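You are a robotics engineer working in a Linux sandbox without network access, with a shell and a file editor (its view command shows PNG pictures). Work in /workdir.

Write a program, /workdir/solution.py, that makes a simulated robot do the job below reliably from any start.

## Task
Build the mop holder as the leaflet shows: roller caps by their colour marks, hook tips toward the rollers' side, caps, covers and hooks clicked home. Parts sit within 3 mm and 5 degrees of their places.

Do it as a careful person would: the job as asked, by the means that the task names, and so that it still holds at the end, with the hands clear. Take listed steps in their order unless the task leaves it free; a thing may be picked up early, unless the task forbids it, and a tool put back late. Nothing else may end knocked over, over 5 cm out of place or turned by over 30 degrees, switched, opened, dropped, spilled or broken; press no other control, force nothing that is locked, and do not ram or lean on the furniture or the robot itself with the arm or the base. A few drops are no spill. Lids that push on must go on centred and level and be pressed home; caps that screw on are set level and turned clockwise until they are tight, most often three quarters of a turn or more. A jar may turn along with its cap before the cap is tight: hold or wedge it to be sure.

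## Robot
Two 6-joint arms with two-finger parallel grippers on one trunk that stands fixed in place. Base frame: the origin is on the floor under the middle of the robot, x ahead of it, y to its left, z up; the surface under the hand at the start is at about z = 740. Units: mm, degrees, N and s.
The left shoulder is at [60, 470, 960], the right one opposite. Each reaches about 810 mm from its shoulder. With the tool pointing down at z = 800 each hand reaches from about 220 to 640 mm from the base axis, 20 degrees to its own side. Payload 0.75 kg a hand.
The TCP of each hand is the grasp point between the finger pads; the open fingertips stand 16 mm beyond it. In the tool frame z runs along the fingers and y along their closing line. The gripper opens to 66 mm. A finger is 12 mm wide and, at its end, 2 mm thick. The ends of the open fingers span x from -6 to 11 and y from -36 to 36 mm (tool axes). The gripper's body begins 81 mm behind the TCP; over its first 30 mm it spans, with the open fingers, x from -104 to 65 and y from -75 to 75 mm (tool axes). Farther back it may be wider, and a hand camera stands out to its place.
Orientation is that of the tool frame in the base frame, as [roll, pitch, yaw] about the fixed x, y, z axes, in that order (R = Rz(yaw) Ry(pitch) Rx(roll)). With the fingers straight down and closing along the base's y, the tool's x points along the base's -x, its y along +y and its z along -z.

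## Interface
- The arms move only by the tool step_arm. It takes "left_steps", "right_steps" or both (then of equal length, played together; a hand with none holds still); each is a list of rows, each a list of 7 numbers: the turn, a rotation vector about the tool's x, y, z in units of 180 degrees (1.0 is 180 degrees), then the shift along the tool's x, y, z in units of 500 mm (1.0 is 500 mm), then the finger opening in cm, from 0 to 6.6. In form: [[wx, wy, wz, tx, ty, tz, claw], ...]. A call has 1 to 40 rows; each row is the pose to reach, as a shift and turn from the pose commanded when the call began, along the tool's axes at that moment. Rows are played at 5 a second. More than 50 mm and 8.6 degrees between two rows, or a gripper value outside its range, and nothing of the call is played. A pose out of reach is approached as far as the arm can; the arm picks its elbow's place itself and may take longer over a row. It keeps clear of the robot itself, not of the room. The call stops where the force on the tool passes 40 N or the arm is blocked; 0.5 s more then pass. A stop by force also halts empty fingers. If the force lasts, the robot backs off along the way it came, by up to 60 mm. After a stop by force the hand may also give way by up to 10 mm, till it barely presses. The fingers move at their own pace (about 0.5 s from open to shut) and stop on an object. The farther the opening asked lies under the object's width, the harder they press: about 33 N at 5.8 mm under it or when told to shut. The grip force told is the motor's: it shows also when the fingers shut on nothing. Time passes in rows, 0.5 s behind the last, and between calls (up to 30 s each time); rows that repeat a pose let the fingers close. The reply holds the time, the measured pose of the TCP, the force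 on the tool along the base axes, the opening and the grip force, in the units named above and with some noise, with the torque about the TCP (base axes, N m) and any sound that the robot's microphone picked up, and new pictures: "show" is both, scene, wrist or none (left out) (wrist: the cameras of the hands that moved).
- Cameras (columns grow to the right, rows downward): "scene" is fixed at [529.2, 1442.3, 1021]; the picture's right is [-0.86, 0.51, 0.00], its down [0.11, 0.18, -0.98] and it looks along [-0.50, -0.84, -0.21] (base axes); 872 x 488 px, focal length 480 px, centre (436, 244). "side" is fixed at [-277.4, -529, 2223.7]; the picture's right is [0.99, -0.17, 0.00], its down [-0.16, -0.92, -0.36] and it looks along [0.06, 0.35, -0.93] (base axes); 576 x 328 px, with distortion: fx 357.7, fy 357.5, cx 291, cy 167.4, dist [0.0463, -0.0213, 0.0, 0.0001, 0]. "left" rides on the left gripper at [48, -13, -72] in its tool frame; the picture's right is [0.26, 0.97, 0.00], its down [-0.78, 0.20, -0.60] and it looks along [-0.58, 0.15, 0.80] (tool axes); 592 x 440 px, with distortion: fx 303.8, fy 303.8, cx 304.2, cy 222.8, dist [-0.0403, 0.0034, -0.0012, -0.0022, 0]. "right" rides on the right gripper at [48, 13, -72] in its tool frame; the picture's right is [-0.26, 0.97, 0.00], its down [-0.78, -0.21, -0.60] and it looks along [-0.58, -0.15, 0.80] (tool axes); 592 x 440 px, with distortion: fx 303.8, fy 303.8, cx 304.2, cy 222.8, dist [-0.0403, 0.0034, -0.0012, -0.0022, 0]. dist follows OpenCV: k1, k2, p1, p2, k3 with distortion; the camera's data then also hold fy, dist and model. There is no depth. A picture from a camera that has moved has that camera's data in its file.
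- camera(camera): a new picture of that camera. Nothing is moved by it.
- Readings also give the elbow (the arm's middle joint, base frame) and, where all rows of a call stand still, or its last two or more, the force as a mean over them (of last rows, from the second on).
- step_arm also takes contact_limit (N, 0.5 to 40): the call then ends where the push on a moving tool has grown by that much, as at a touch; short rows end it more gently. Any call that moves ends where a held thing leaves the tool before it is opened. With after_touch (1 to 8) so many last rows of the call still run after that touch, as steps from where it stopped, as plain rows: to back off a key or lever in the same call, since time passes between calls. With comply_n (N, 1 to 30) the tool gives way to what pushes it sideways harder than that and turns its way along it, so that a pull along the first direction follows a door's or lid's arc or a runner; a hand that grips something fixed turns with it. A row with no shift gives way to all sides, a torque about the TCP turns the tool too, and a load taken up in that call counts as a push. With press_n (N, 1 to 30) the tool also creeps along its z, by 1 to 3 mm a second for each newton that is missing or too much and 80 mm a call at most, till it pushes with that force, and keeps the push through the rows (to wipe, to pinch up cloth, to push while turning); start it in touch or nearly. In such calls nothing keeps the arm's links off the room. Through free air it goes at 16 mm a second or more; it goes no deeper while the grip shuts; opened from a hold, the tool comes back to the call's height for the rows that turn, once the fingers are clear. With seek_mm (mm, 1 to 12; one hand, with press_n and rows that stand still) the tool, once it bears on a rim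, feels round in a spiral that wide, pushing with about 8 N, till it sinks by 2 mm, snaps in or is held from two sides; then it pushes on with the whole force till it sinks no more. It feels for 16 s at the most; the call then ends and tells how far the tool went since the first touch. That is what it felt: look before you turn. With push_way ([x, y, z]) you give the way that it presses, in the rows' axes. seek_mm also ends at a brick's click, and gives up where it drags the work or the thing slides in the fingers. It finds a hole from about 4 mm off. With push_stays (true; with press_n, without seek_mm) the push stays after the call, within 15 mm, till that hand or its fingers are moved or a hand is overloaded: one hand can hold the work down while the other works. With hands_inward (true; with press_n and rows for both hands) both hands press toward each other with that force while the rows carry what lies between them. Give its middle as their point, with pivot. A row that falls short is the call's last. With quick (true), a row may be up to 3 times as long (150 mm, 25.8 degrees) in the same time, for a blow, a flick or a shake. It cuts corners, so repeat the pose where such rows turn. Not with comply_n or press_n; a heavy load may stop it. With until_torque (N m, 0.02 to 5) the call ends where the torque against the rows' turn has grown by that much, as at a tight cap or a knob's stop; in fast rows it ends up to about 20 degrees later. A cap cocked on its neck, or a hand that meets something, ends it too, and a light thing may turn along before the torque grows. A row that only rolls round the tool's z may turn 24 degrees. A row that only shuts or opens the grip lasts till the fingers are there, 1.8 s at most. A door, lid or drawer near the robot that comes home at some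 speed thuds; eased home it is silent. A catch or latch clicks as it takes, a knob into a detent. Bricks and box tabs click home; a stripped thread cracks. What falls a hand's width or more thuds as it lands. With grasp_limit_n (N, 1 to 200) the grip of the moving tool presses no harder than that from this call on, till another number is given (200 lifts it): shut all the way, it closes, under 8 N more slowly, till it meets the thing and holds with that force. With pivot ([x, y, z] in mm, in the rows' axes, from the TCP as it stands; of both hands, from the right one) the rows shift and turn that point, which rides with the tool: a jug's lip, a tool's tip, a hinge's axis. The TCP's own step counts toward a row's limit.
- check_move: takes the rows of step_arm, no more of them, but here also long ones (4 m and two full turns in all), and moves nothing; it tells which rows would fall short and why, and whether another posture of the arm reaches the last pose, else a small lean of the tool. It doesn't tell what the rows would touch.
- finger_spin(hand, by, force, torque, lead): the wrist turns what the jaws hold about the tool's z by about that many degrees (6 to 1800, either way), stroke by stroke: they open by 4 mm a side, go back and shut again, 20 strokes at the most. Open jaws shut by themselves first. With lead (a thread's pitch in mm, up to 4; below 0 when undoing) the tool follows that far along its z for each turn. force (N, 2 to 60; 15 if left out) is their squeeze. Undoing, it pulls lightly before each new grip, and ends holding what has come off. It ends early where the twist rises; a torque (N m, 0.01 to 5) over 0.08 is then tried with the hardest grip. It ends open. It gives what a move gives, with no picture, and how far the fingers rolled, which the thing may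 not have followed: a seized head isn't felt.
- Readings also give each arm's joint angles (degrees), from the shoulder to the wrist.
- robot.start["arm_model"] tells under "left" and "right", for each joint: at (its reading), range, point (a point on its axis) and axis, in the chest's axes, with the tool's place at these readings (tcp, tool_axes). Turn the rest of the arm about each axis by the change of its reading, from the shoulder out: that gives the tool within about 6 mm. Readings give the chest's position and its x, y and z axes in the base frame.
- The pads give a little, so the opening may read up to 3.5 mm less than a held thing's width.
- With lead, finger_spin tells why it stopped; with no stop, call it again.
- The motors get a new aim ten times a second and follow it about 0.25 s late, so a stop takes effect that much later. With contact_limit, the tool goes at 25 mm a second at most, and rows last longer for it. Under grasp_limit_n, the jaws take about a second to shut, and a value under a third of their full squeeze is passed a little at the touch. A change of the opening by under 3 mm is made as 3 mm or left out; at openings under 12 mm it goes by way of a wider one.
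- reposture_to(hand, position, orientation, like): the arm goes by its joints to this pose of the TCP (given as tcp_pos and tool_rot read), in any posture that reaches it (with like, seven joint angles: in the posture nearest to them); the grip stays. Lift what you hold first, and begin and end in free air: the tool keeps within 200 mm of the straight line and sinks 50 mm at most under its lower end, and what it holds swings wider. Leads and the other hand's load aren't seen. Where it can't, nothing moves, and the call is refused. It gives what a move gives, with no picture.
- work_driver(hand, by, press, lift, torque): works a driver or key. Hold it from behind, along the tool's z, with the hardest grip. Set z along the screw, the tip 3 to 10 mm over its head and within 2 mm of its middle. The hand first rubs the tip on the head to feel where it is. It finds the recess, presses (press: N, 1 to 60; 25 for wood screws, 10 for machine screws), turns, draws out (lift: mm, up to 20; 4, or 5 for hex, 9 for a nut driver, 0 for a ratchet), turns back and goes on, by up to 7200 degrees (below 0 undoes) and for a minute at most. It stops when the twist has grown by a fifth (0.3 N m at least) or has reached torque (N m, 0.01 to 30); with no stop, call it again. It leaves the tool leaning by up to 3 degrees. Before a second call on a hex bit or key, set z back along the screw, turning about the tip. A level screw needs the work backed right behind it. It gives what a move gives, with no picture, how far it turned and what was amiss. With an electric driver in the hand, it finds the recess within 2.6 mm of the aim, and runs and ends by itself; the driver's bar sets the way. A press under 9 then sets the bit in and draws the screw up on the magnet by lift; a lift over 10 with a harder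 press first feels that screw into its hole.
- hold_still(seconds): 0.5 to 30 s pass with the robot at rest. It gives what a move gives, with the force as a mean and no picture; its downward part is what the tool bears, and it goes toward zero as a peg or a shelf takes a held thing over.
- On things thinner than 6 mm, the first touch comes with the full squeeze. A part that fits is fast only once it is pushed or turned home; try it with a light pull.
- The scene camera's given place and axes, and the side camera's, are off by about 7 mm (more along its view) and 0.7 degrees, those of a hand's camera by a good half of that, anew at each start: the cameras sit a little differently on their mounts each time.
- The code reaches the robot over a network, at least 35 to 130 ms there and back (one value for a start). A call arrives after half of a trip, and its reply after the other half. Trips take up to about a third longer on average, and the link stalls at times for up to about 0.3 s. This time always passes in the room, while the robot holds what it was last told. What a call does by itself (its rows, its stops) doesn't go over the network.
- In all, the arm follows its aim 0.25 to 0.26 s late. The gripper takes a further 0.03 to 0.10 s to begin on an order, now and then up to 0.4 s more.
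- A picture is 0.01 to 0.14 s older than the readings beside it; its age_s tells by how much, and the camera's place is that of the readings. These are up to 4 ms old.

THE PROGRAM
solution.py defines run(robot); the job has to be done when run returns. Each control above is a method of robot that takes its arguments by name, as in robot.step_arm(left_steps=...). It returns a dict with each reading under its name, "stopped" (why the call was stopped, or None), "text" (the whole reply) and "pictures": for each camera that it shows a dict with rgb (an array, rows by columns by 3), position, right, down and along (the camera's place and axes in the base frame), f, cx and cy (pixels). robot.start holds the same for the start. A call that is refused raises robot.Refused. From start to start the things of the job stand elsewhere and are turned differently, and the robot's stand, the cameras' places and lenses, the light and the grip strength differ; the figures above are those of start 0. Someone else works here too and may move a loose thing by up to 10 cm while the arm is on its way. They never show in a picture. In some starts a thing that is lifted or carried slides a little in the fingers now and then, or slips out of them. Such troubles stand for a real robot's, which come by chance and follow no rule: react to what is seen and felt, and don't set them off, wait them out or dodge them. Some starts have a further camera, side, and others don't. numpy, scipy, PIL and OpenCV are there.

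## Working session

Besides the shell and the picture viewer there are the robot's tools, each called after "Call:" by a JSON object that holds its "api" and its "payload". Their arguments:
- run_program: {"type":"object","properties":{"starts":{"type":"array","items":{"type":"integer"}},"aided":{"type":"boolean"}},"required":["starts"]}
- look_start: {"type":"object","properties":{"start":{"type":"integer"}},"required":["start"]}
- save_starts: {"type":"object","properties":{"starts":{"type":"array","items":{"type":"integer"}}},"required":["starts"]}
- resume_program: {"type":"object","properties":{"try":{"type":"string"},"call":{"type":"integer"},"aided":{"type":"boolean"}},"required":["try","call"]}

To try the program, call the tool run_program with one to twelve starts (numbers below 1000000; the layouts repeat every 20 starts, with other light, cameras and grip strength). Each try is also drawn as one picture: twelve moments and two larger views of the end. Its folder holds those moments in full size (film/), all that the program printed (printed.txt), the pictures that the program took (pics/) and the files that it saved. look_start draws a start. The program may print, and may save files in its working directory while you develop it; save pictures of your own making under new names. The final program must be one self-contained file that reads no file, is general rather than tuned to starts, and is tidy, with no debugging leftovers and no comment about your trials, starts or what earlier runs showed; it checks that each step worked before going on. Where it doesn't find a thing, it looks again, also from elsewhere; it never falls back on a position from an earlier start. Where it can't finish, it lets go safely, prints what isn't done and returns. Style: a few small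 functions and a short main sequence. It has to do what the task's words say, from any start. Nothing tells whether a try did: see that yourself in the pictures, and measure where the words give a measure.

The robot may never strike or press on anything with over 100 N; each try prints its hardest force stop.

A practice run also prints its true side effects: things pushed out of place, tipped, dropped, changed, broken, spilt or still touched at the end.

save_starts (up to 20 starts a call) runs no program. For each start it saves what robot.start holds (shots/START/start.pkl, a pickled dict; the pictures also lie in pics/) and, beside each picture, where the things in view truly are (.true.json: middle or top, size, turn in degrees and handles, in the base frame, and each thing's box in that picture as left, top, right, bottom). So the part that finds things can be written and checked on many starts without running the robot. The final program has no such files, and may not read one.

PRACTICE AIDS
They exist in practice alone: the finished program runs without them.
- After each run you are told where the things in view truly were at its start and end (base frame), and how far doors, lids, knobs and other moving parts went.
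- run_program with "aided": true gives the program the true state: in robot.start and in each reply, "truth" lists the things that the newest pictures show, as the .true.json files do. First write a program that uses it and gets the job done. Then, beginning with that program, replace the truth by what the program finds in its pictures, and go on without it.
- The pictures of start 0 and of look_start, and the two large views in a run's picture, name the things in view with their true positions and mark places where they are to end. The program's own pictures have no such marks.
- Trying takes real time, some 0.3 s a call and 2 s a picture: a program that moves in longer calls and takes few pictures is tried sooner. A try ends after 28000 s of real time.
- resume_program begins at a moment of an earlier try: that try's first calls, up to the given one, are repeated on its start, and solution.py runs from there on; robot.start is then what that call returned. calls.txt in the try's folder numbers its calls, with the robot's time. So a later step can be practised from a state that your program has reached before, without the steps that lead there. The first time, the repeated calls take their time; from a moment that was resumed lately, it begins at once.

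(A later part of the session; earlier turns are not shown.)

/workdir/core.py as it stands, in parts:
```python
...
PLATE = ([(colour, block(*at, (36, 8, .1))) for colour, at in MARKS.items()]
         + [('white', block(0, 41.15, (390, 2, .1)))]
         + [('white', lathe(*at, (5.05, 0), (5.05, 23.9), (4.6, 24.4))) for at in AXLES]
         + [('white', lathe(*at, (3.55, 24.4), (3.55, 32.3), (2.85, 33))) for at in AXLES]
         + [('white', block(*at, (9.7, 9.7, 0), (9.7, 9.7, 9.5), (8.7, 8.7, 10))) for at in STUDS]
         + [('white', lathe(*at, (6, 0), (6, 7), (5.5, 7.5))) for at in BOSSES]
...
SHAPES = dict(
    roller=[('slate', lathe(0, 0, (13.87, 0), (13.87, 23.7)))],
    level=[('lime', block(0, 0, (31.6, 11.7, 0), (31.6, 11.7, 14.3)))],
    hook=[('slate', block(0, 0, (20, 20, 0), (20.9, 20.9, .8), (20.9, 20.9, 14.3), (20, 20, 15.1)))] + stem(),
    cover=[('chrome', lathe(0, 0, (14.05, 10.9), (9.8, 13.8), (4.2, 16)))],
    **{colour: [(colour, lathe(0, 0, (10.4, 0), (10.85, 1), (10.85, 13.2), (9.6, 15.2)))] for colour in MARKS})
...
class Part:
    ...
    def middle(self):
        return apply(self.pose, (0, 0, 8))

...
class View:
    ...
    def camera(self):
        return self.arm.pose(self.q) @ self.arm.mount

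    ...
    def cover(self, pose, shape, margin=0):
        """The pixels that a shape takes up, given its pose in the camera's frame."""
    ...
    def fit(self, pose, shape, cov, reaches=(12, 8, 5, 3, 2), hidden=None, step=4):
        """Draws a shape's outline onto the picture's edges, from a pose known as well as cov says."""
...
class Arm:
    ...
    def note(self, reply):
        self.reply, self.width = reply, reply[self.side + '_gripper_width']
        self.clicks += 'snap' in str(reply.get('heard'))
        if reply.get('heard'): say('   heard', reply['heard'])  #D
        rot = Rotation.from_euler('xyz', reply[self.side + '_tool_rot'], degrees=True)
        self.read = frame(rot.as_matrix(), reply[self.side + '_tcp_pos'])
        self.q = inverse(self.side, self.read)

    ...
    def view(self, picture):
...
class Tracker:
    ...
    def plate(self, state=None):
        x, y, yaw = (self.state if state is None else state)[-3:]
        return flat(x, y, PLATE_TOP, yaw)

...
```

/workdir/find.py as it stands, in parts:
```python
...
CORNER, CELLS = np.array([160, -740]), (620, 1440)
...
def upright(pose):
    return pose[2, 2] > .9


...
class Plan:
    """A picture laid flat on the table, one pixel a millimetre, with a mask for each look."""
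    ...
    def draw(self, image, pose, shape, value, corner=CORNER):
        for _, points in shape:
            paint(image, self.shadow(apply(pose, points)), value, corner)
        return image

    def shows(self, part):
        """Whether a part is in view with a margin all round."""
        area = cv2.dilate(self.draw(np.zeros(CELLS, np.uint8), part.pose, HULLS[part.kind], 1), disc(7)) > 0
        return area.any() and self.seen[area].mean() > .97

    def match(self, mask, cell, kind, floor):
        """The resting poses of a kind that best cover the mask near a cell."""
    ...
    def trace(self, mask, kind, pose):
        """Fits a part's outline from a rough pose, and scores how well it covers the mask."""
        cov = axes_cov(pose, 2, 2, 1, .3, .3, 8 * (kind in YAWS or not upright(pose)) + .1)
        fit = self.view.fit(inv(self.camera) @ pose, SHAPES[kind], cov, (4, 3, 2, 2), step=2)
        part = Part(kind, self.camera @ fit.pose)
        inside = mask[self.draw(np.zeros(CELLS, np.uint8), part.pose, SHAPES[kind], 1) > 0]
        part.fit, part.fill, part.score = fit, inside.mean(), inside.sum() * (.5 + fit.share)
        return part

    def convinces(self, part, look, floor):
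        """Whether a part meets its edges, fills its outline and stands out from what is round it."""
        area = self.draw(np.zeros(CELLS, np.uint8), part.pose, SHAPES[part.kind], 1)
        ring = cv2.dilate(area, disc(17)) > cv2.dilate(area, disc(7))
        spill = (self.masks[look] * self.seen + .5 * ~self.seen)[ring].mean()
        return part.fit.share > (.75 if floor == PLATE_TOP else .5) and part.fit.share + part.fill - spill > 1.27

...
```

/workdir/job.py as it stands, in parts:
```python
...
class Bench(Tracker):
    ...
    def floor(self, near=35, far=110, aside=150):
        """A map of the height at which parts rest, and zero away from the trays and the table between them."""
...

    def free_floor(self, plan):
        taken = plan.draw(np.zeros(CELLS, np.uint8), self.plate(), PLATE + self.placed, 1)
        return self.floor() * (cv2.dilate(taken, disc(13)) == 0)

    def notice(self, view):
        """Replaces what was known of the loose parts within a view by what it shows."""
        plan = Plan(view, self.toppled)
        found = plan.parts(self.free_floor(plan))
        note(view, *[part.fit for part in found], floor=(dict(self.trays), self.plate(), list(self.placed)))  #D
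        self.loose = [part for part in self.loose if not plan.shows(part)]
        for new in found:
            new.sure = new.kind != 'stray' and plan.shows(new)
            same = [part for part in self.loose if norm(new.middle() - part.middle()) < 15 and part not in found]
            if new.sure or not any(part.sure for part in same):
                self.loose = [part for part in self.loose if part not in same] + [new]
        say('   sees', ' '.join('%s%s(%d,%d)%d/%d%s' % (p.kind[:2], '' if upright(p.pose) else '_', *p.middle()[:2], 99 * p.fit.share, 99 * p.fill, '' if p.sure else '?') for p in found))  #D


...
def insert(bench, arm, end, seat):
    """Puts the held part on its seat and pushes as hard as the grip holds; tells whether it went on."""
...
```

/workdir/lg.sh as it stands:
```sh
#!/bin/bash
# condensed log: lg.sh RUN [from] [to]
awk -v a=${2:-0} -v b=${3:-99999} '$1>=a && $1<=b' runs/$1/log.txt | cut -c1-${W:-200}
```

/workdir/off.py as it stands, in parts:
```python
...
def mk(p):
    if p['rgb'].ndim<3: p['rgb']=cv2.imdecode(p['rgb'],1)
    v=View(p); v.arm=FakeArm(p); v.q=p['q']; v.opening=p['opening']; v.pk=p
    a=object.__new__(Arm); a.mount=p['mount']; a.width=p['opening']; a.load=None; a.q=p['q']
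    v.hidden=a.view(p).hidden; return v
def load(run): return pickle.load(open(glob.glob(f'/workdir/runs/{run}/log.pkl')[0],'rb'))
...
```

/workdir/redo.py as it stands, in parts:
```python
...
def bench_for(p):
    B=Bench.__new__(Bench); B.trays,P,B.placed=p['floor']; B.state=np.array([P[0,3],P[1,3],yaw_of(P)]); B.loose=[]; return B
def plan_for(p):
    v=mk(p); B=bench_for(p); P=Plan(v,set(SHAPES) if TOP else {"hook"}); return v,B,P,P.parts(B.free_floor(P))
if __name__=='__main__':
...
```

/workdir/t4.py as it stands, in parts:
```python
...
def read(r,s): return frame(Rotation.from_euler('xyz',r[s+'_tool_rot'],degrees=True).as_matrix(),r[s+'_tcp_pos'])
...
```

```bash
cd /workdir && python3 - <<'E'
from off import *
for r in ('030_start135','030_start141'):
    print(r,[k for k,p in load(r)[1] if 'floor' in p][:400])
E
grep -n "INJECT\|DROPPED\|STUCK\|RESULT" runs/030_start135/log.txt | cut -c1-100 | head -60; TOP=1 python3 redo.py 030_start135 130 327 479 733
```

```text
030_start135 [64, 66, 68, 70, 72, 74, 76, 78, 80, 83, 85, 107, 130, 132, 134, 136, 171, 194, 196, 198, 200, 237, 270, 273, 275, 278, 297, 301, 325, 327, 329, 332, 334, 337, 357, 361, 399, 419, 422, 441, 444, 479, 481, 483, 485, 487, 489, 491, 493, 495, 497, 499, 501, 503, 505, 507, 509, 511, 513, 515, 517, 519, 521, 523, 525, 527, 529, 531, 533, 535, 537, 539, 541, 543, 545, 547, 549, 551, 553, 555, 557, 559, 561, 563, 565, 567, 569, 571, 573, 575, 577, 595, 597, 599, 601, 634, 668, 705, 727, 729, 731, 733, 735, 737, 739, 741, 743, 745, 747, 749, 751, 753, 755, 757, 759, 761, 763, 765, 767, 769, 771, 773, 775, 777, 779, 781, 783, 785, 787, 789, 791, 793, 795, 797, 799, 801, 803, 805, 807, 809, 811, 813, 815, 817, 819, 821, 823, 825, 827, 829, 831, 833, 852, 856, 890, 912, 916, 956, 979, 983, 1005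, 1007, 1009, 1012, 1032, 1035, 1053, 1055, 1151, 1154, 1174, 1178, 1208, 1225, 1228, 1246, 1250, 1291, 1293, 1295, 1297, 1300, 1302, 1304, 1306, 1308, 1310, 1312, 1314, 1316, 1318, 1320, 1322, 1324, 1344, 1348, 1379, 1398, 1402]
030_start141 [65, 67, 69, 71, 73, 75, 77, 79, 81, 107, 131, 153, 155, 157, 159, 193, 214, 216, 218, 220, 257, 292, 294, 319, 321, 323, 325, 327, 329, 331, 333, 335, 337, 339, 341, 343, 345, 347, 349, 351, 353, 355, 357, 359, 362, 364, 366, 368, 370, 372, 374, 376, 378, 380, 382, 384, 386, 388, 390, 392, 394, 396, 398, 400, 402, 404, 406, 408, 410, 412, 414, 416, 418, 420, 422, 424, 426, 428, 430, 432, 434, 436, 438, 440, 442, 444, 446, 448, 450, 452, 454, 456, 458, 461, 501, 520, 522, 524, 526, 556, 577, 579, 581, 583, 668, 673, 705, 732, 772, 790, 794, 815, 817, 819, 822, 844, 848, 961, 1032, 1041, 1076, 1095, 1098, 1119, 1121, 1123, 1125, 1146, 1149, 1178, 1180, 1182, 1184, 1186, 1188, 1190, 1192, 1194, 1196, 1198, 1200, 1202, 1204, 1206, 1208, 1210, 1212, 1214, 1216, 1218, 1220, 1222, 1224, 1226, 1228, 1230, 1232, 1234, 1237, 1239, 1241, 1243, 1245, 1247, 1249, 1251, 1253, 1255, 1257, 1259, 1261, 1263, 1265, 1267, 1269, 1271, 1273, 1275, 1277, 1279, 1281, 1283, 1285, 1287, 1289, 1291, 1293, 1295, 1297, 1299, 1301, 1303, 1305, 1307, 1309, 1311, 1313, 1315, 1317, 1319, 1321, 1323, 1325, 1327, 1329, 1331, 1333, 1336, 1338, 1340, 1342, 1344, 1346, 1348, 1350, 1352, 1354, 1356, 1358, 1360, 1362, 1364, 1366, 1368, 1370, 1372, 1374, 1376, 1378, 1380, 1382, 1384, 1386, 1388, 1390, 1392, 1394, 1396, 1398, 1400, 1402, 1404, 1406, 1408, 1410, 1412, 1414, 1416, 1418, 1420, 1422, 1424, 1426, 1428, 1430, 1432, 1435, 1437, 1439, 1441, 1443, 1445, 1447, 1449, 1451, 1453, 1455, 1457, 1459, 1461, 1463, 1465, 1467, 1469, 1471, 1473, 1475, 1477, 1479, 1481, 1483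, 1485, 1487, 1489, 1491, 1493, 1495, 1497, 1499, 1501, 1503, 1505, 1507, 1509, 1511, 1513, 1515, 1517, 1519, 1521, 1523, 1525, 1527, 1529, 1531, 1534, 1536, 1538, 1540, 1542, 1544, 1546, 1548, 1550, 1552, 1554, 1556, 1558, 1560, 1562, 1564, 1566, 1568, 1570, 1572, 1574, 1576, 1578, 1580, 1582, 1584, 1586, 1588, 1590, 1592, 1594, 1596, 1598, 1600, 1602, 1604, 1606, 1608, 1610, 1612, 1614, 1616, 1618, 1620, 1622, 1624, 1626, 1628, 1630, 1633, 1635, 1637, 1639, 1641, 1643, 1645, 1647, 1649, 1651, 1653, 1655, 1657, 1659, 1661, 1663, 1665, 1667, 1669, 1671, 1673, 1675, 1677, 1679, 1681, 1683, 1685, 1687, 1689, 1691, 1693, 1695, 1697, 1699, 1701, 1703, 1705, 1707, 1709, 1711, 1713, 1715, 1717, 1719, 1721, 1723]
39:  95 INJECT on level [ 413.  -127.3  770.9]
40:  97 DROPPED [ 413.  -128.6  770.8]
44: 103    RESULT level ok
50: 116 INJECT off roller [393.5  74.3 800.1]
51: 118 DROPPED [394.1  74.8 801.4]
85: 169    RESULT roller ok
89: 180 INJECT way roller [399.4  81.7 813.5]
90: 182 DROPPED [399.5  80.6 812.8]
125: 235    RESULT roller ok
147: 267    RESULT roller ok
175: 311 INJECT off roller [405.  -90.9 801. ]
176: 313 DROPPED [407.5 -89.7 801.4]
232: 397    RESULT roller ok
281: 476    RESULT roller ok
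380: 575 STUCK no roller was found within reach
384: 583 INJECT way red [407.2 137.3 815.5]
385: 585 DROPPED [407.2 136.9 815.4]
420: 632    RESULT red ok
443: 666    RESULT red ok
472: 703    RESULT blue ok
478: 715 INJECT off blue [395.6 -85.2 795.6]
479: 717 DROPPED [395.6 -87.4 799.6]
589: 831 STUCK no blue was found within reach
627: 887    RESULT green ok
647: 927 INJECT on green [ 396.1 -204.8  797.6]
648: 929 DROPPED [ 394.7 -205.7  795.9]
666: 954    RESULT green ok
683: 991 INJECT way hook [336.9  82.5 814.3]
684: 993 DROPPED [336.4  83.9 815.4]
821:1205    RESULT hook ok
851:1259 INJECT on hook [416.1  40.8 775. ]
852:1261 DROPPED [414.5  41.4 773.1]
871:1289    RESULT hook ok
937:1375    RESULT hook ok
955:1412 INJECT off hook [ 386.8 -180.6  771.8]
998:1458 STUCK the plate was not found
130 ro(401,223)94/37 bl(511,171)97/95 bl_(449,200)82/78 gr_(563,244)99/63 st(369,95)0/0 st(388,105)0/0 st(475,265)0/0 ro_(374,102)46/96? ro_(375,102)44/96? ro(373,99)48/99? co(353,166)38/79? co(377,166)31/78? co(378,166)33/80? gr_(479,270)99/50? 15
327 ro_(371,102)78/97 ro(395,72)88/76 bl_(506,167)99/89 bl_(446,198)68/60 ro_(372,101)67/98? 7
479 re(443,332)83/94 bl(511,172)99/94 st(367,96)0/0 st(386,107)0/0 st(384,89)0/0 ro_(372,93)36/97? ro_(370,94)37/95? ro_(369,97)43/93? co(368,167)55/54? co(457,371)29/88? co(641,-18)47/99? co(641,-14)40/99? co(643,-37)38/91? co(462,371)33/92? co(645,-58)57/76? co(647,1)49/93? co(641,4)41/96? co(646,-4)40/94? 18
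733 st(384,-70)0/0 bl_(389,-65)61/98? 1
```

View /workdir/v/a.png

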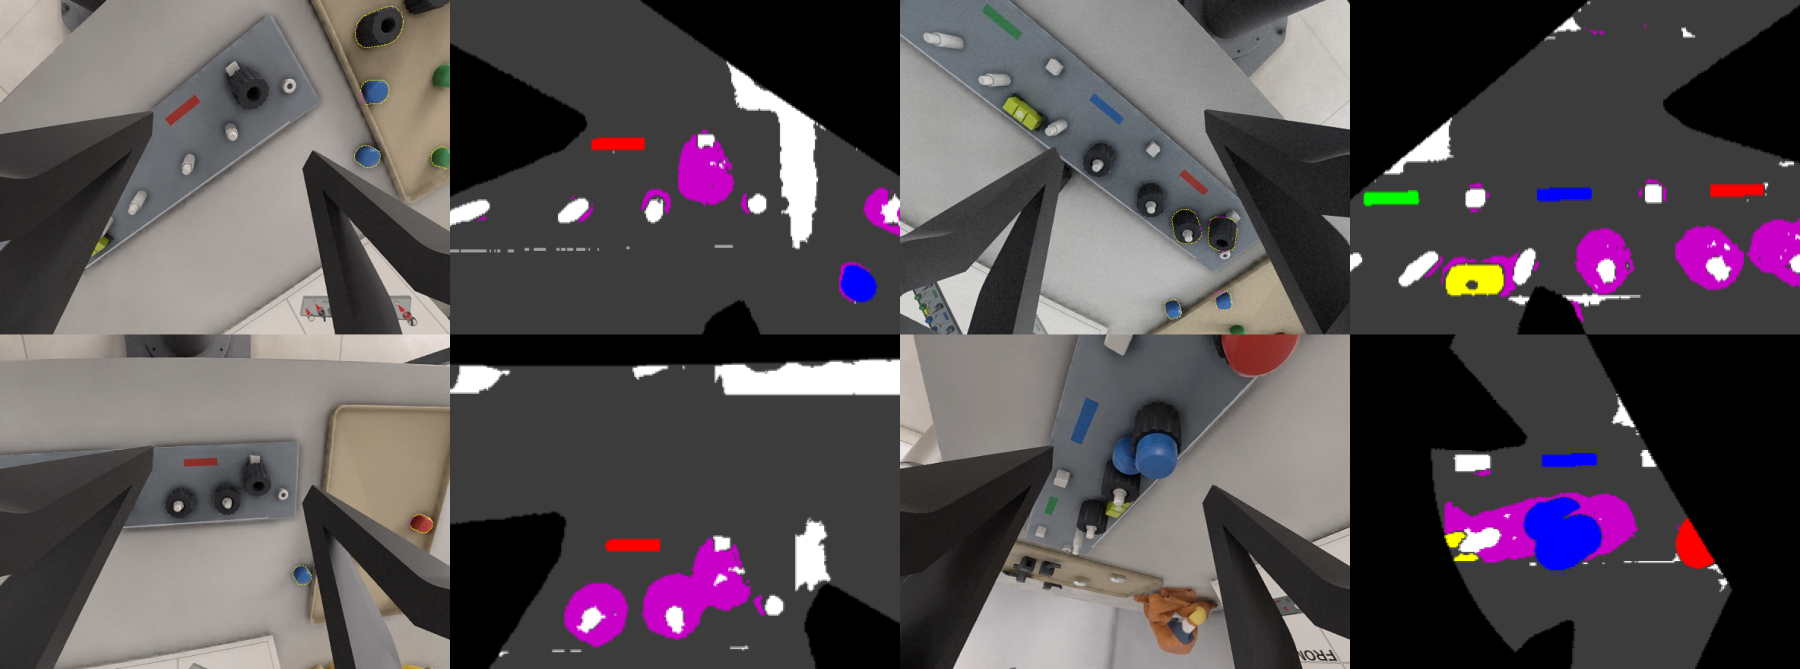

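```bash
cd /workdir && cat > /tmp/lying.py <<'E'
import sys; sys.path.insert(0,'/workdir')
from redo import *
import find
rows=[]
def parts(self,floor):
    out=[]
    for look in ('slate','red','green','blue'):
        mask = self.seen * (np.clip(3 * cv2.blur(np.float32(self.masks[look]), (5, 5)), 0, 1) * 2 - 1)
        left = np.float32(self.masks[look] & self.seen)
        for _ in range(30):
            fill = cv2.blur(cv2.blur(left, (11, 11)), (7, 7)) * (floor > 0)
            cell = np.unravel_index(fill.argmax(), CELLS)
            if fill[cell] < .7: break
            cv2.circle(left, tuple(map(int, cell[::-1])), 12, 0, -1)
            c=[self.trace(mask, kind, pose) for kind in SHAPES if SHAPES[kind][0][0] == look for pose in self.match(mask, cell, kind, floor[cell])]
            part=max(c,key=lambda p:p.score)
            if self.convinces(part, look, floor[cell]):
                u=max((p for p in c if upright(p.pose)),key=lambda p:p.score); l=max((p for p in c if not upright(p.pose)),key=lambda p:p.score)
                if self.shows(part): out.append((u,l,self.convinces(u,look,floor[cell])))
                self.draw(left, part.pose, SHAPES[part.kind], 0); self.draw(mask, part.pose, SHAPES[part.kind], -1)
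    return out
for run,keys in [(a.split(':')[0],a.split(':')[1]) for a in sys.argv[1:]]:
    S=[(k,p) for k,p in load(run)[1] if 'floor' in p]
    S=S[::int(keys[1:])] if keys[0]=='/' else [(k,p) for k,p in S if str(k) in keys.split(',')]
    n=0
    for k,p in S:
        v=mk(p); B=bench_for(p); P=Plan(v,set(SHAPES))
        for u,l,c in parts(P,B.free_floor(P)):
            n+=1
            if l.score>.95*u.score: print(run,k,u.kind,l.kind,u.middle()[:2].round(),'ratio %.2f'%(l.score/u.score),'u %.2f %.2f'%(u.fit.share,u.fill),'l %.2f %.2f'%(l.fit.share,l.fill),'conv' if c else '')
    print(run,n)
E
(python3 /tmp/lying.py 029_start117:/2 029_start120:/2 > /tmp/l1.txt &  python3 /tmp/lying.py 030_start135:194,196,198,200,270,273,275,278,297,301,595,597,599,601,1005,1007,1009,1012,1032 030_start141:153,155,157,159,214,216,218,220,520,522,524,526,577,579,581,583 > /tmp/l2.txt; wait); cat /tmp/l1.txt /tmp/l2.txt; grep -n "INJECT\|DROPPED\|STUCK\|SEATED" runs/030_start141/log.txt | cut -c1-100 | head -50
```

```text
029_start117 71 green green [588. 281.] ratio 0.97 u 0.95 0.87 l 0.93 0.85 conv
029_start117 75 red red [631. 307.] ratio 0.95 u 0.95 1.00 l 0.90 0.98 conv
029_start117 79 hook hook [ 473. -435.] ratio 1.69 u 0.67 0.79 l 0.99 0.99 conv
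029_start117 79 hook hook [ 410. -526.] ratio 1.78 u 0.59 0.75 l 0.81 0.97 
029_start117 346 red red [491. 325.] ratio 1.05 u 0.70 0.77 l 0.81 0.76 conv
029_start117 575 green green [586. 283.] ratio 1.22 u 0.64 0.71 l 0.83 0.80 conv
029_start117 682 hook hook [ 471. -430.] ratio 2.98 u 0.42 0.56 l 0.95 0.98 
029_start117 823 hook hook [ 473. -431.] ratio 2.15 u 0.60 0.82 l 0.99 0.98 conv
029_start117 929 roller hook [ 414. -521.] ratio 1.35 u 0.37 0.87 l 0.65 0.99 
029_start117 46
029_start120 72 green green [520. 273.] ratio 1.01 u 0.97 0.93 l 1.00 0.89 conv
029_start120 80 hook hook [ 305. -426.] ratio 1.57 u 0.58 0.87 l 0.86 0.98 conv
029_start120 80 hook hook [ 323. -375.] ratio 1.52 u 0.76 0.85 l 0.83 0.97 conv
029_start120 541 green green [520. 275.] ratio 1.08 u 0.71 0.84 l 0.82 0.85 conv
029_start120 658 hook hook [ 326. -377.] ratio 1.96 u 0.39 0.80 l 0.99 0.98 
029_start120 658 hook hook [ 368. -397.] ratio 1.40 u 0.44 0.95 l 0.77 0.99 
029_start120 662 hook hook [ 369. -403.] ratio 1.17 u 0.54 1.00 l 0.88 0.98 conv
029_start120 718 hook hook [ 310. -425.] ratio 1.53 u 0.63 0.82 l 0.78 0.93 conv
029_start120 813 hook hook [ 325. -375.] ratio 1.66 u 0.71 0.85 l 0.84 0.98 conv
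029_start120 837 hook hook [ 473. -295.] ratio 1.77 u 0.64 0.90 l 0.94 0.99 conv
029_start120 859 hook hook [ 463. -264.] ratio 1.54 u 0.62 0.87 l 0.91 0.99 conv
029_start120 49
030_start135 194 blue blue [450. 203.] ratio 0.98 u 0.82 0.83 l 0.80 0.81 conv
030_start135 196 blue blue [449. 203.] ratio 0.95 u 0.94 0.89 l 0.84 0.91 conv
030_start135 198 red red [445. 333.] ratio 0.95 u 1.00 0.98 l 0.93 0.97 conv
030_start135 198 blue blue [511. 173.] ratio 0.96 u 1.00 0.94 l 0.93 0.92 conv
030_start135 270 roller roller [331. 319.] ratio 2.26 u 0.28 0.52 l 0.59 0.85 
030_start135 275 hook roller [308. 282.] ratio 2.90 u 0.26 0.67 l 0.61 0.93 
030_start135 599 red red [570. 339.] ratio 0.98 u 1.00 1.00 l 0.93 1.00 conv
030_start135 601 blue blue [510. 173.] ratio 1.01 u 0.83 0.81 l 0.87 0.82 conv
030_start135 1007 blue blue [388. -69.] ratio 1.27 u 0.50 0.99 l 0.76 0.99 
030_start135 1009 blue blue [389. -68.] ratio 1.10 u 0.67 0.99 l 0.79 0.98 
030_start135 1012 hook hook [ 357. -394.] ratio 2.01 u 0.53 0.80 l 0.96 0.97 
030_start135 1012 hook hook [ 392. -391.] ratio 2.07 u 0.60 0.82 l 0.97 0.99 conv
030_start135 1032 hook hook [ 352. -389.] ratio 2.63 u 0.38 0.42 l 0.93 0.89 
030_start135 42
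030_start141 159 blue blue [503. 340.] ratio 1.01 u 0.73 0.79 l 0.80 0.80 conv
030_start141 216 red red [465. 425.] ratio 0.97 u 0.78 0.94 l 0.75 0.91 conv
030_start141 36
52: 120 INJECT on roller [385.9 160.8 803.4]
53: 122 DROPPED [385.1 161.5 801.6]
56: 128    SEATED? 55 0.70
63: 139 INJECT off roller [385.3 114.3 801.6]
64: 141 DROPPED [385.  114.7 801.4]
67: 147    SEATED? 0 0.00
69: 150    SEATED? 0 0.00
101: 200 INJECT way roller [356.9 209.4 814.7]
102: 202 DROPPED [357.6 209.1 815. ]
105: 208    SEATED? 0 0.00
107: 211    SEATED? 0 0.00
170: 306 INJECT off roller [384.  -67.2 800.7]
171: 308 DROPPED [385.7 -69.1 808.5]
175: 316    SEATED? 58 0.67
318: 458 STUCK no roller was found within reach
324: 471 INJECT on red [375.7 156.2 797.4]
325: 473 DROPPED [374.5 156.  798.8]
328: 479    SEATED? 58 1.00
348: 508 INJECT way red [399.8 204.5 815.2]
349: 510 DROPPED [399.4 203.2 814.9]
352: 516    SEATED? 0 0.00
354: 518    SEATED? 0 0.00
385: 565 INJECT off blue [369.4  45.5 796.9]
386: 567 DROPPED [369.   45.2 799.2]
389: 573    SEATED? 7 0.12
391: 575    SEATED? 12 0.21
463: 671    SEATED? 58 1.00
556: 801 INJECT on hook [339.8 203.1 775.6]
557: 803 DROPPED [341.  202.7 775.9]
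560: 809    SEATED? 0 0.00
562: 812    SEATED? 0 0.00
651: 969 INJECT off hook [333.2  80.5 770.3]
706:1035    SEATED? 1 0.01
708:1038    SEATED? 0 0.00
746:1105 INJECT way hook [ 386.1 -209.   815.1]
747:1107 DROPPED [ 386.5 -208.6  815.3]
750:1113    SEATED? 0 0.00
752:1116    SEATED? 0 0.00
1641:2026 STUCK no hook could be mounted
1663:2068 INJECT on cover [387.4 222.7 770.3]
1664:2070 DROPPED [386.6 222.9 768.3]
1711:2146 INJECT way cover [ 377.2 -195.7  815.3]
1712:2148 DROPPED [ 377.9 -195.5  815.5]
1715:2154    SEATED? 0 0.00
1717:2157    SEATED? 0 0.00
1801:2263    SEATED? 0 0.00
1803:2266    SEATED? 0 0.00
1886:2367    SEATED? 0 0.00
1888:2370    SEATED? 0 0.00
1954:2452    SEATED? 0 0.00
```

```bash
cd /workdir && W=170 ./lg.sh 030_start141 1100 1480 | grep -v "lower\|push\| plate \|in hand\|no move\|sees $" | head -60; python3 off.py 030_start141 147 150 316 573 809 1113 1119 1146 1178
```

```text
1103    pick [0.9 0.3 0.2] excess 1.4 
1105 INJECT way hook [ 386.1 -209.   815.1]
1107 DROPPED [ 386.5 -208.6  815.3]
1113    SEATED? 0 0.00
1116    SEATED? 0 0.00
1119    sees ho_(385,-193)55/98
1121    sees co(490,-260)97/94 co(544,-304)88/81?
1123    sees ro_(382,-195)66/86? co(490,-260)97/97 co(544,-304)88/88
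1123 hook [ 57.5 -28. ] right cost 44.0 from [ 377.8 -193.4  750.5] to [ 430.  -330.   748.4]  lean 34.0 -30.0 yaw 176.7 30.0
1125    sees ho_(384,-194)79/98 st(385,-173)0/0? st(387,-151)0/0?
1131    pick [-0.   0.4  0. ] excess 1.4 
1142    down 0.4
1146    sees ho(433,-328)95/97 co(491,-261)97/96 co(544,-305)87/81
1146 hook [ 57.5 -28. ] right cost 2.5 from [ 433.7 -328.8  745. ] to [319.1 -33.8 752. ] FINAL lean 10.0 10.0 yaw 33.1 84.1
1149    sees ho(433,-329)98/97 co(491,-261)95/98
1154    pick [-0.3 -0.4  0.3] excess 1.4 
1171    heard snap
1176    RESULT hook ok
1178    sees co(545,-305)96/94 co(492,-261)99/53?
1180    sees co(490,-261)96/98 co(544,-306)86/89 st(255,-293)0/0? st(257,-323)0/0?
1182    sees st(351,142)0/0? st(371,130)0/0? st(351,163)0/0? st(331,221)0/0? st(239,94)0/0?
1184    sees st(363,143)0/0?
1188    sees st(377,131)0/0?
1198    sees co(490,-260)68/90 co(543,-305)76/77
1200    sees co(358,155)86/44 st(339,167)0/0? st(368,139)0/0?
1204    sees co(491,-259)99/96 co(545,-304)87/89
1210    sees co(545,-306)87/97
1212    sees co(490,-261)93/99 co(544,-306)93/93
1214    sees st(349,134)0/0? st(358,154)0/0? st(340,171)0/0? st(324,208)0/0? st(360,173)0/0?
1220    sees st(332,224)0/0?
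1222    sees co(490,-260)96/94 co(544,-305)82/83
1224    sees co(492,-260)97/98 co(545,-305)93/92
1226    sees co(544,-305)96/91? co(491,-261)94/73?
1228    sees co(490,-261)99/97 co(544,-305)82/82
1230    sees st(329,217)0/0? st(346,167)0/0? st(351,142)0/0? st(371,130)0/0?
1232    sees ho_(329,224)73/96 st(351,141)0/0? st(336,165)0/0? st(357,159)0/0? st(368,140)0/0? st(367,15)0/0?
1232 hook [172.5 -28. ] left cost 146.6 from [321.9 226.7 751.4] to [433.    0.  744.4]  lean -22.0 42.0 yaw -18.8 -90.0
1234    sees st(331,220)0/0?
1234    not there
1253    sees st(354,140)0/0?
1255    sees co(491,-259)95/96 co(544,-304)72/89?
1257    sees co(546,-305)99/92
1259    sees co(546,-305)99/95
1273    sees st(250,-216)0/0?
1275    sees co(491,-260)99/97 co(545,-305)93/90
1277    sees co(544,-305)99/95
1279    sees co(491,-261)94/98 co(544,-306)86/88 st(255,-293)0/0? st(257,-319)0/0?
1281    sees st(351,142)0/0? st(351,163)0/0? st(371,130)0/0? st(330,221)0/0? st(239,94)0/0? st(346,215)0/0?
1283    sees st(364,143)0/0?
1287    sees st(370,130)0/0?
1297    sees co(490,-260)76/90 co(543,-304)82/73
1299    sees st(351,143)0/0? st(338,167)0/0? st(368,139)0/0?
1303    sees co(492,-260)99/96 co(545,-304)87/90
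1307    sees co(546,-306)90/57?
1309    sees co(544,-306)96/96
1311    sees co(491,-261)96/99 co(544,-306)93/92
1313    sees st(349,134)0/0? st(356,168)0/0? st(336,171)0/0? st(359,150)0/0? st(338,214)0/0? st(322,207)0/0?
1321    sees co(490,-260)99/95 co(544,-305)79/81
1323    sees co(492,-260)95/97 co(545,-305)91/92
1325    sees co(544,-305)99/88? co(491,-260)99/75?
```

View /workdir/v/a.png

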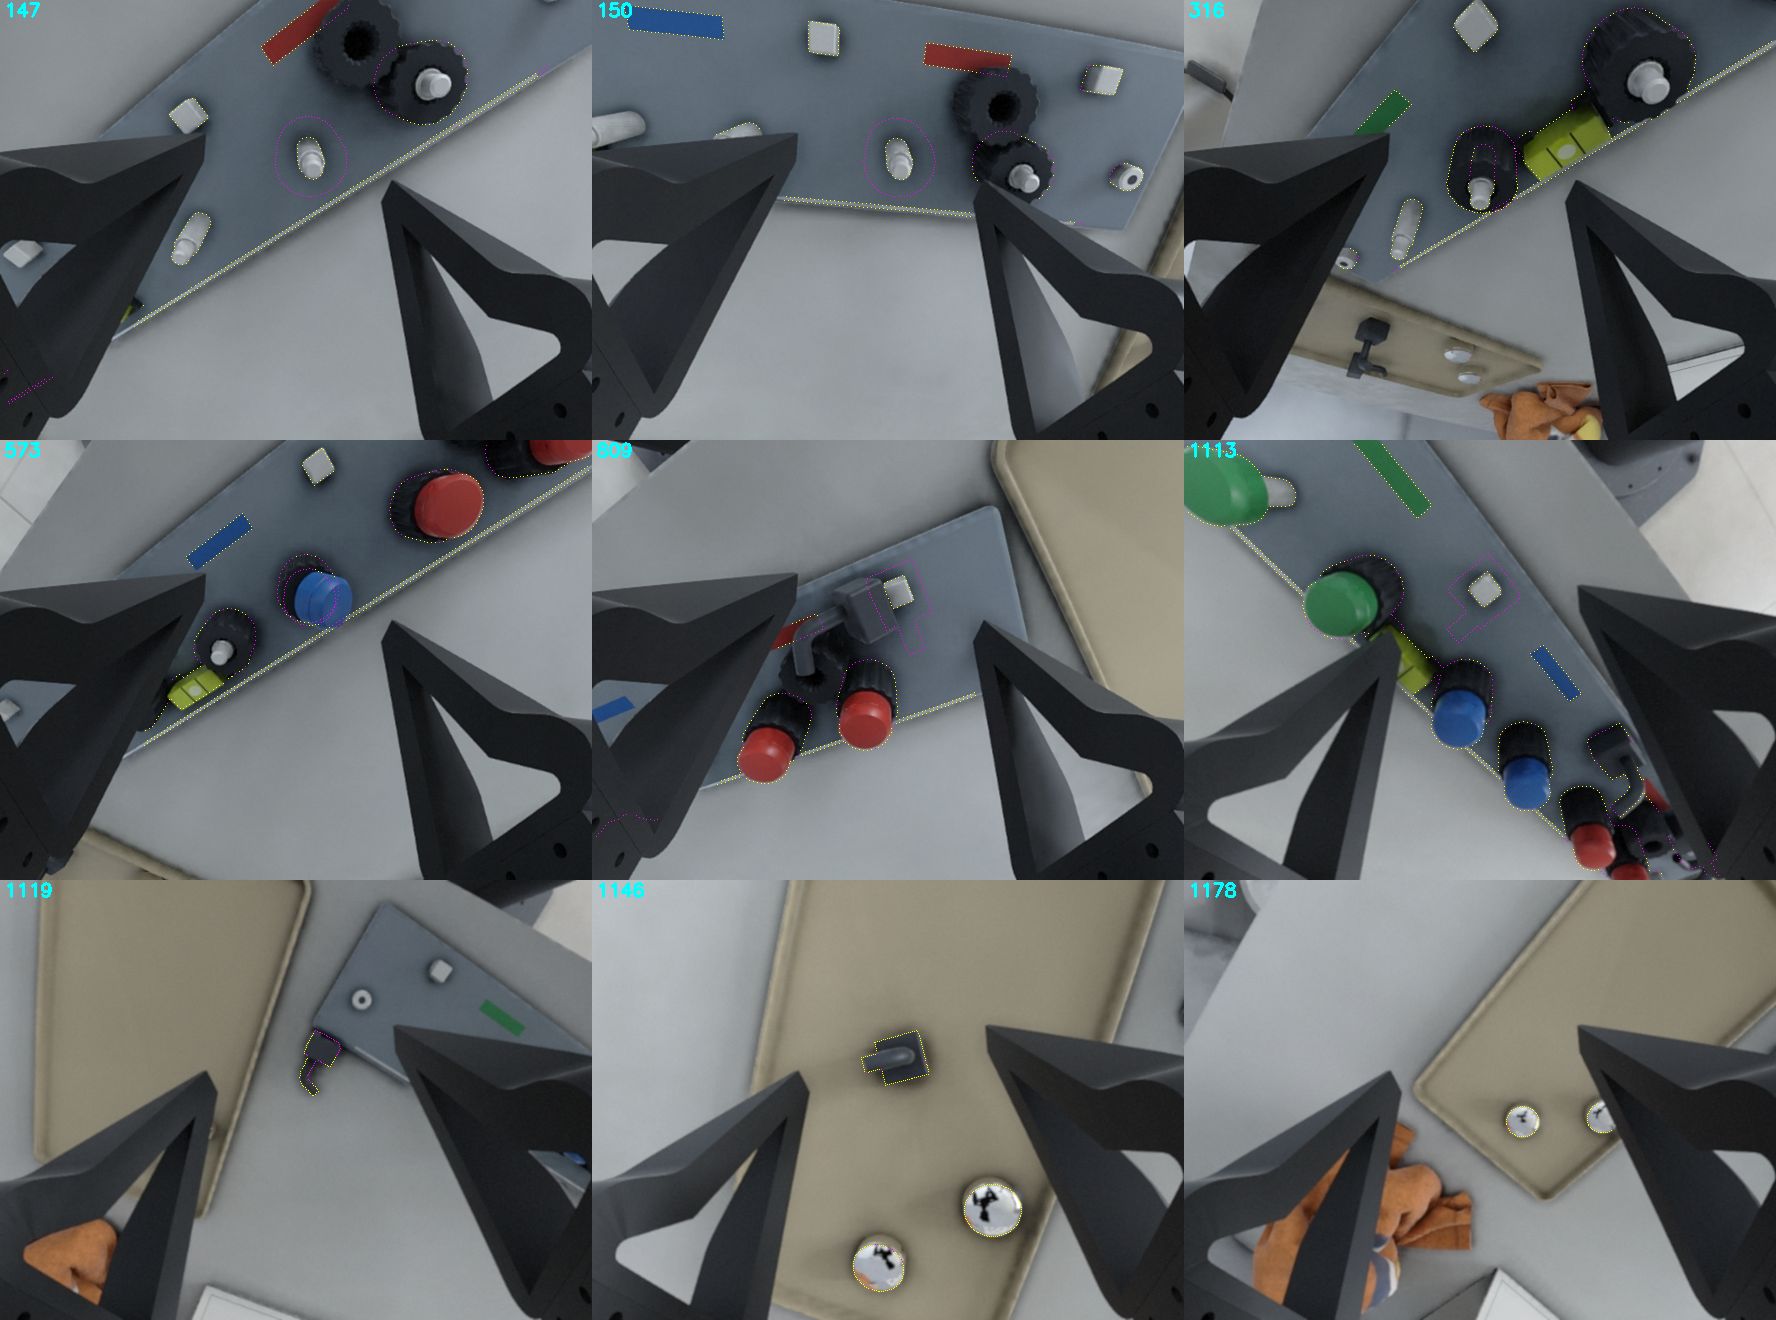

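```bash
cd /workdir && python3 - <<'E'
import re
s=open('job.py').read()
old=s[s.index("    def free_floor(self, plan):"):s.index("        note(view, *[part.fit for part in found]")]
new='''    def notice(self, view):
        """Replaces what was known of the loose parts within a view by what it shows beside the mounted ones."""
        view.hidden |= view.cover(inv(view.camera()) @ self.plate(), PLATE + self.placed, 4)
        plan = Plan(view, self.toppled)
        found = plan.parts(self.floor())
'''
s=s.replace(old,new)
open('job.py','w').write(s)
s=open('find.py').read()
s=s.replace("inside.sum() * (.5 + fit.share)\n","inside.sum() * (.5 + fit.share)\n        part.score *= 1 + .1 * upright(pose)\n")
open('find.py','w').write(s)
s=open('redo.py').read()
s=s.replace('P=Plan(v,set(SHAPES) if TOP else {"hook"}); return v,B,P,P.parts(B.free_floor(P))','v.hidden|=v.cover(inv(v.camera())@B.plate(),PLATE+B.placed,4); P=Plan(v,set(SHAPES) if TOP else {"hook"}); return v,B,P,P.parts(B.floor())')
open('redo.py','w').write(s)
E
TOP=1 python3 redo.py 030_start135 130 327 030_start141 153 155 157 319 321 323
```

```text
130 ro(401,223)94/37 bl(511,171)97/95 bl(450,202)80/80 gr(566,245)99/65 gr(480,272)99/51 st(374,93)0/0 st(385,110)0/0 ro(378,102)69/97? ro(378,102)66/97? co(353,166)38/79? co(377,166)31/78? co(378,166)33/80? 14
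327 ro_(371,102)84/79 bl(510,170)89/87 st(447,199)0/0 ro(375,102)70/88? bl(447,201)71/49? 6
153 bl(462,315)99/61 st(362,140)0/0 st(361,159)0/0 ro(362,146)34/75? co(371,256)43/70? co(315,170)31/80? co(315,179)44/68? 9
155 ro(394,365)89/95 ro(342,307)97/44 re(466,425)99/56 bl(461,314)99/87 bl(505,339)99/77 gr(474,388)76/90 st(550,390)0/0 co(243,92)54/69? re(525,433)99/23? gr(559,392)84/50? 12
157 ro(335,357)97/97 ro(342,308)99/98 ro(394,365)97/96 bl(505,340)99/89 bl(461,315)99/91 re(466,425)99/38? 8
319 st(351,139)0/0 st(351,158)0/0 ro(351,143)78/71? ro(351,144)81/71? co(291,44)22/90? co(289,35)23/91? 9
321  0
323 re(468,425)81/92 re(527,432)78/93 bl(463,315)99/87 bl(507,339)99/88 gr_(477,387)99/89 gr(561,392)99/43? 9
```

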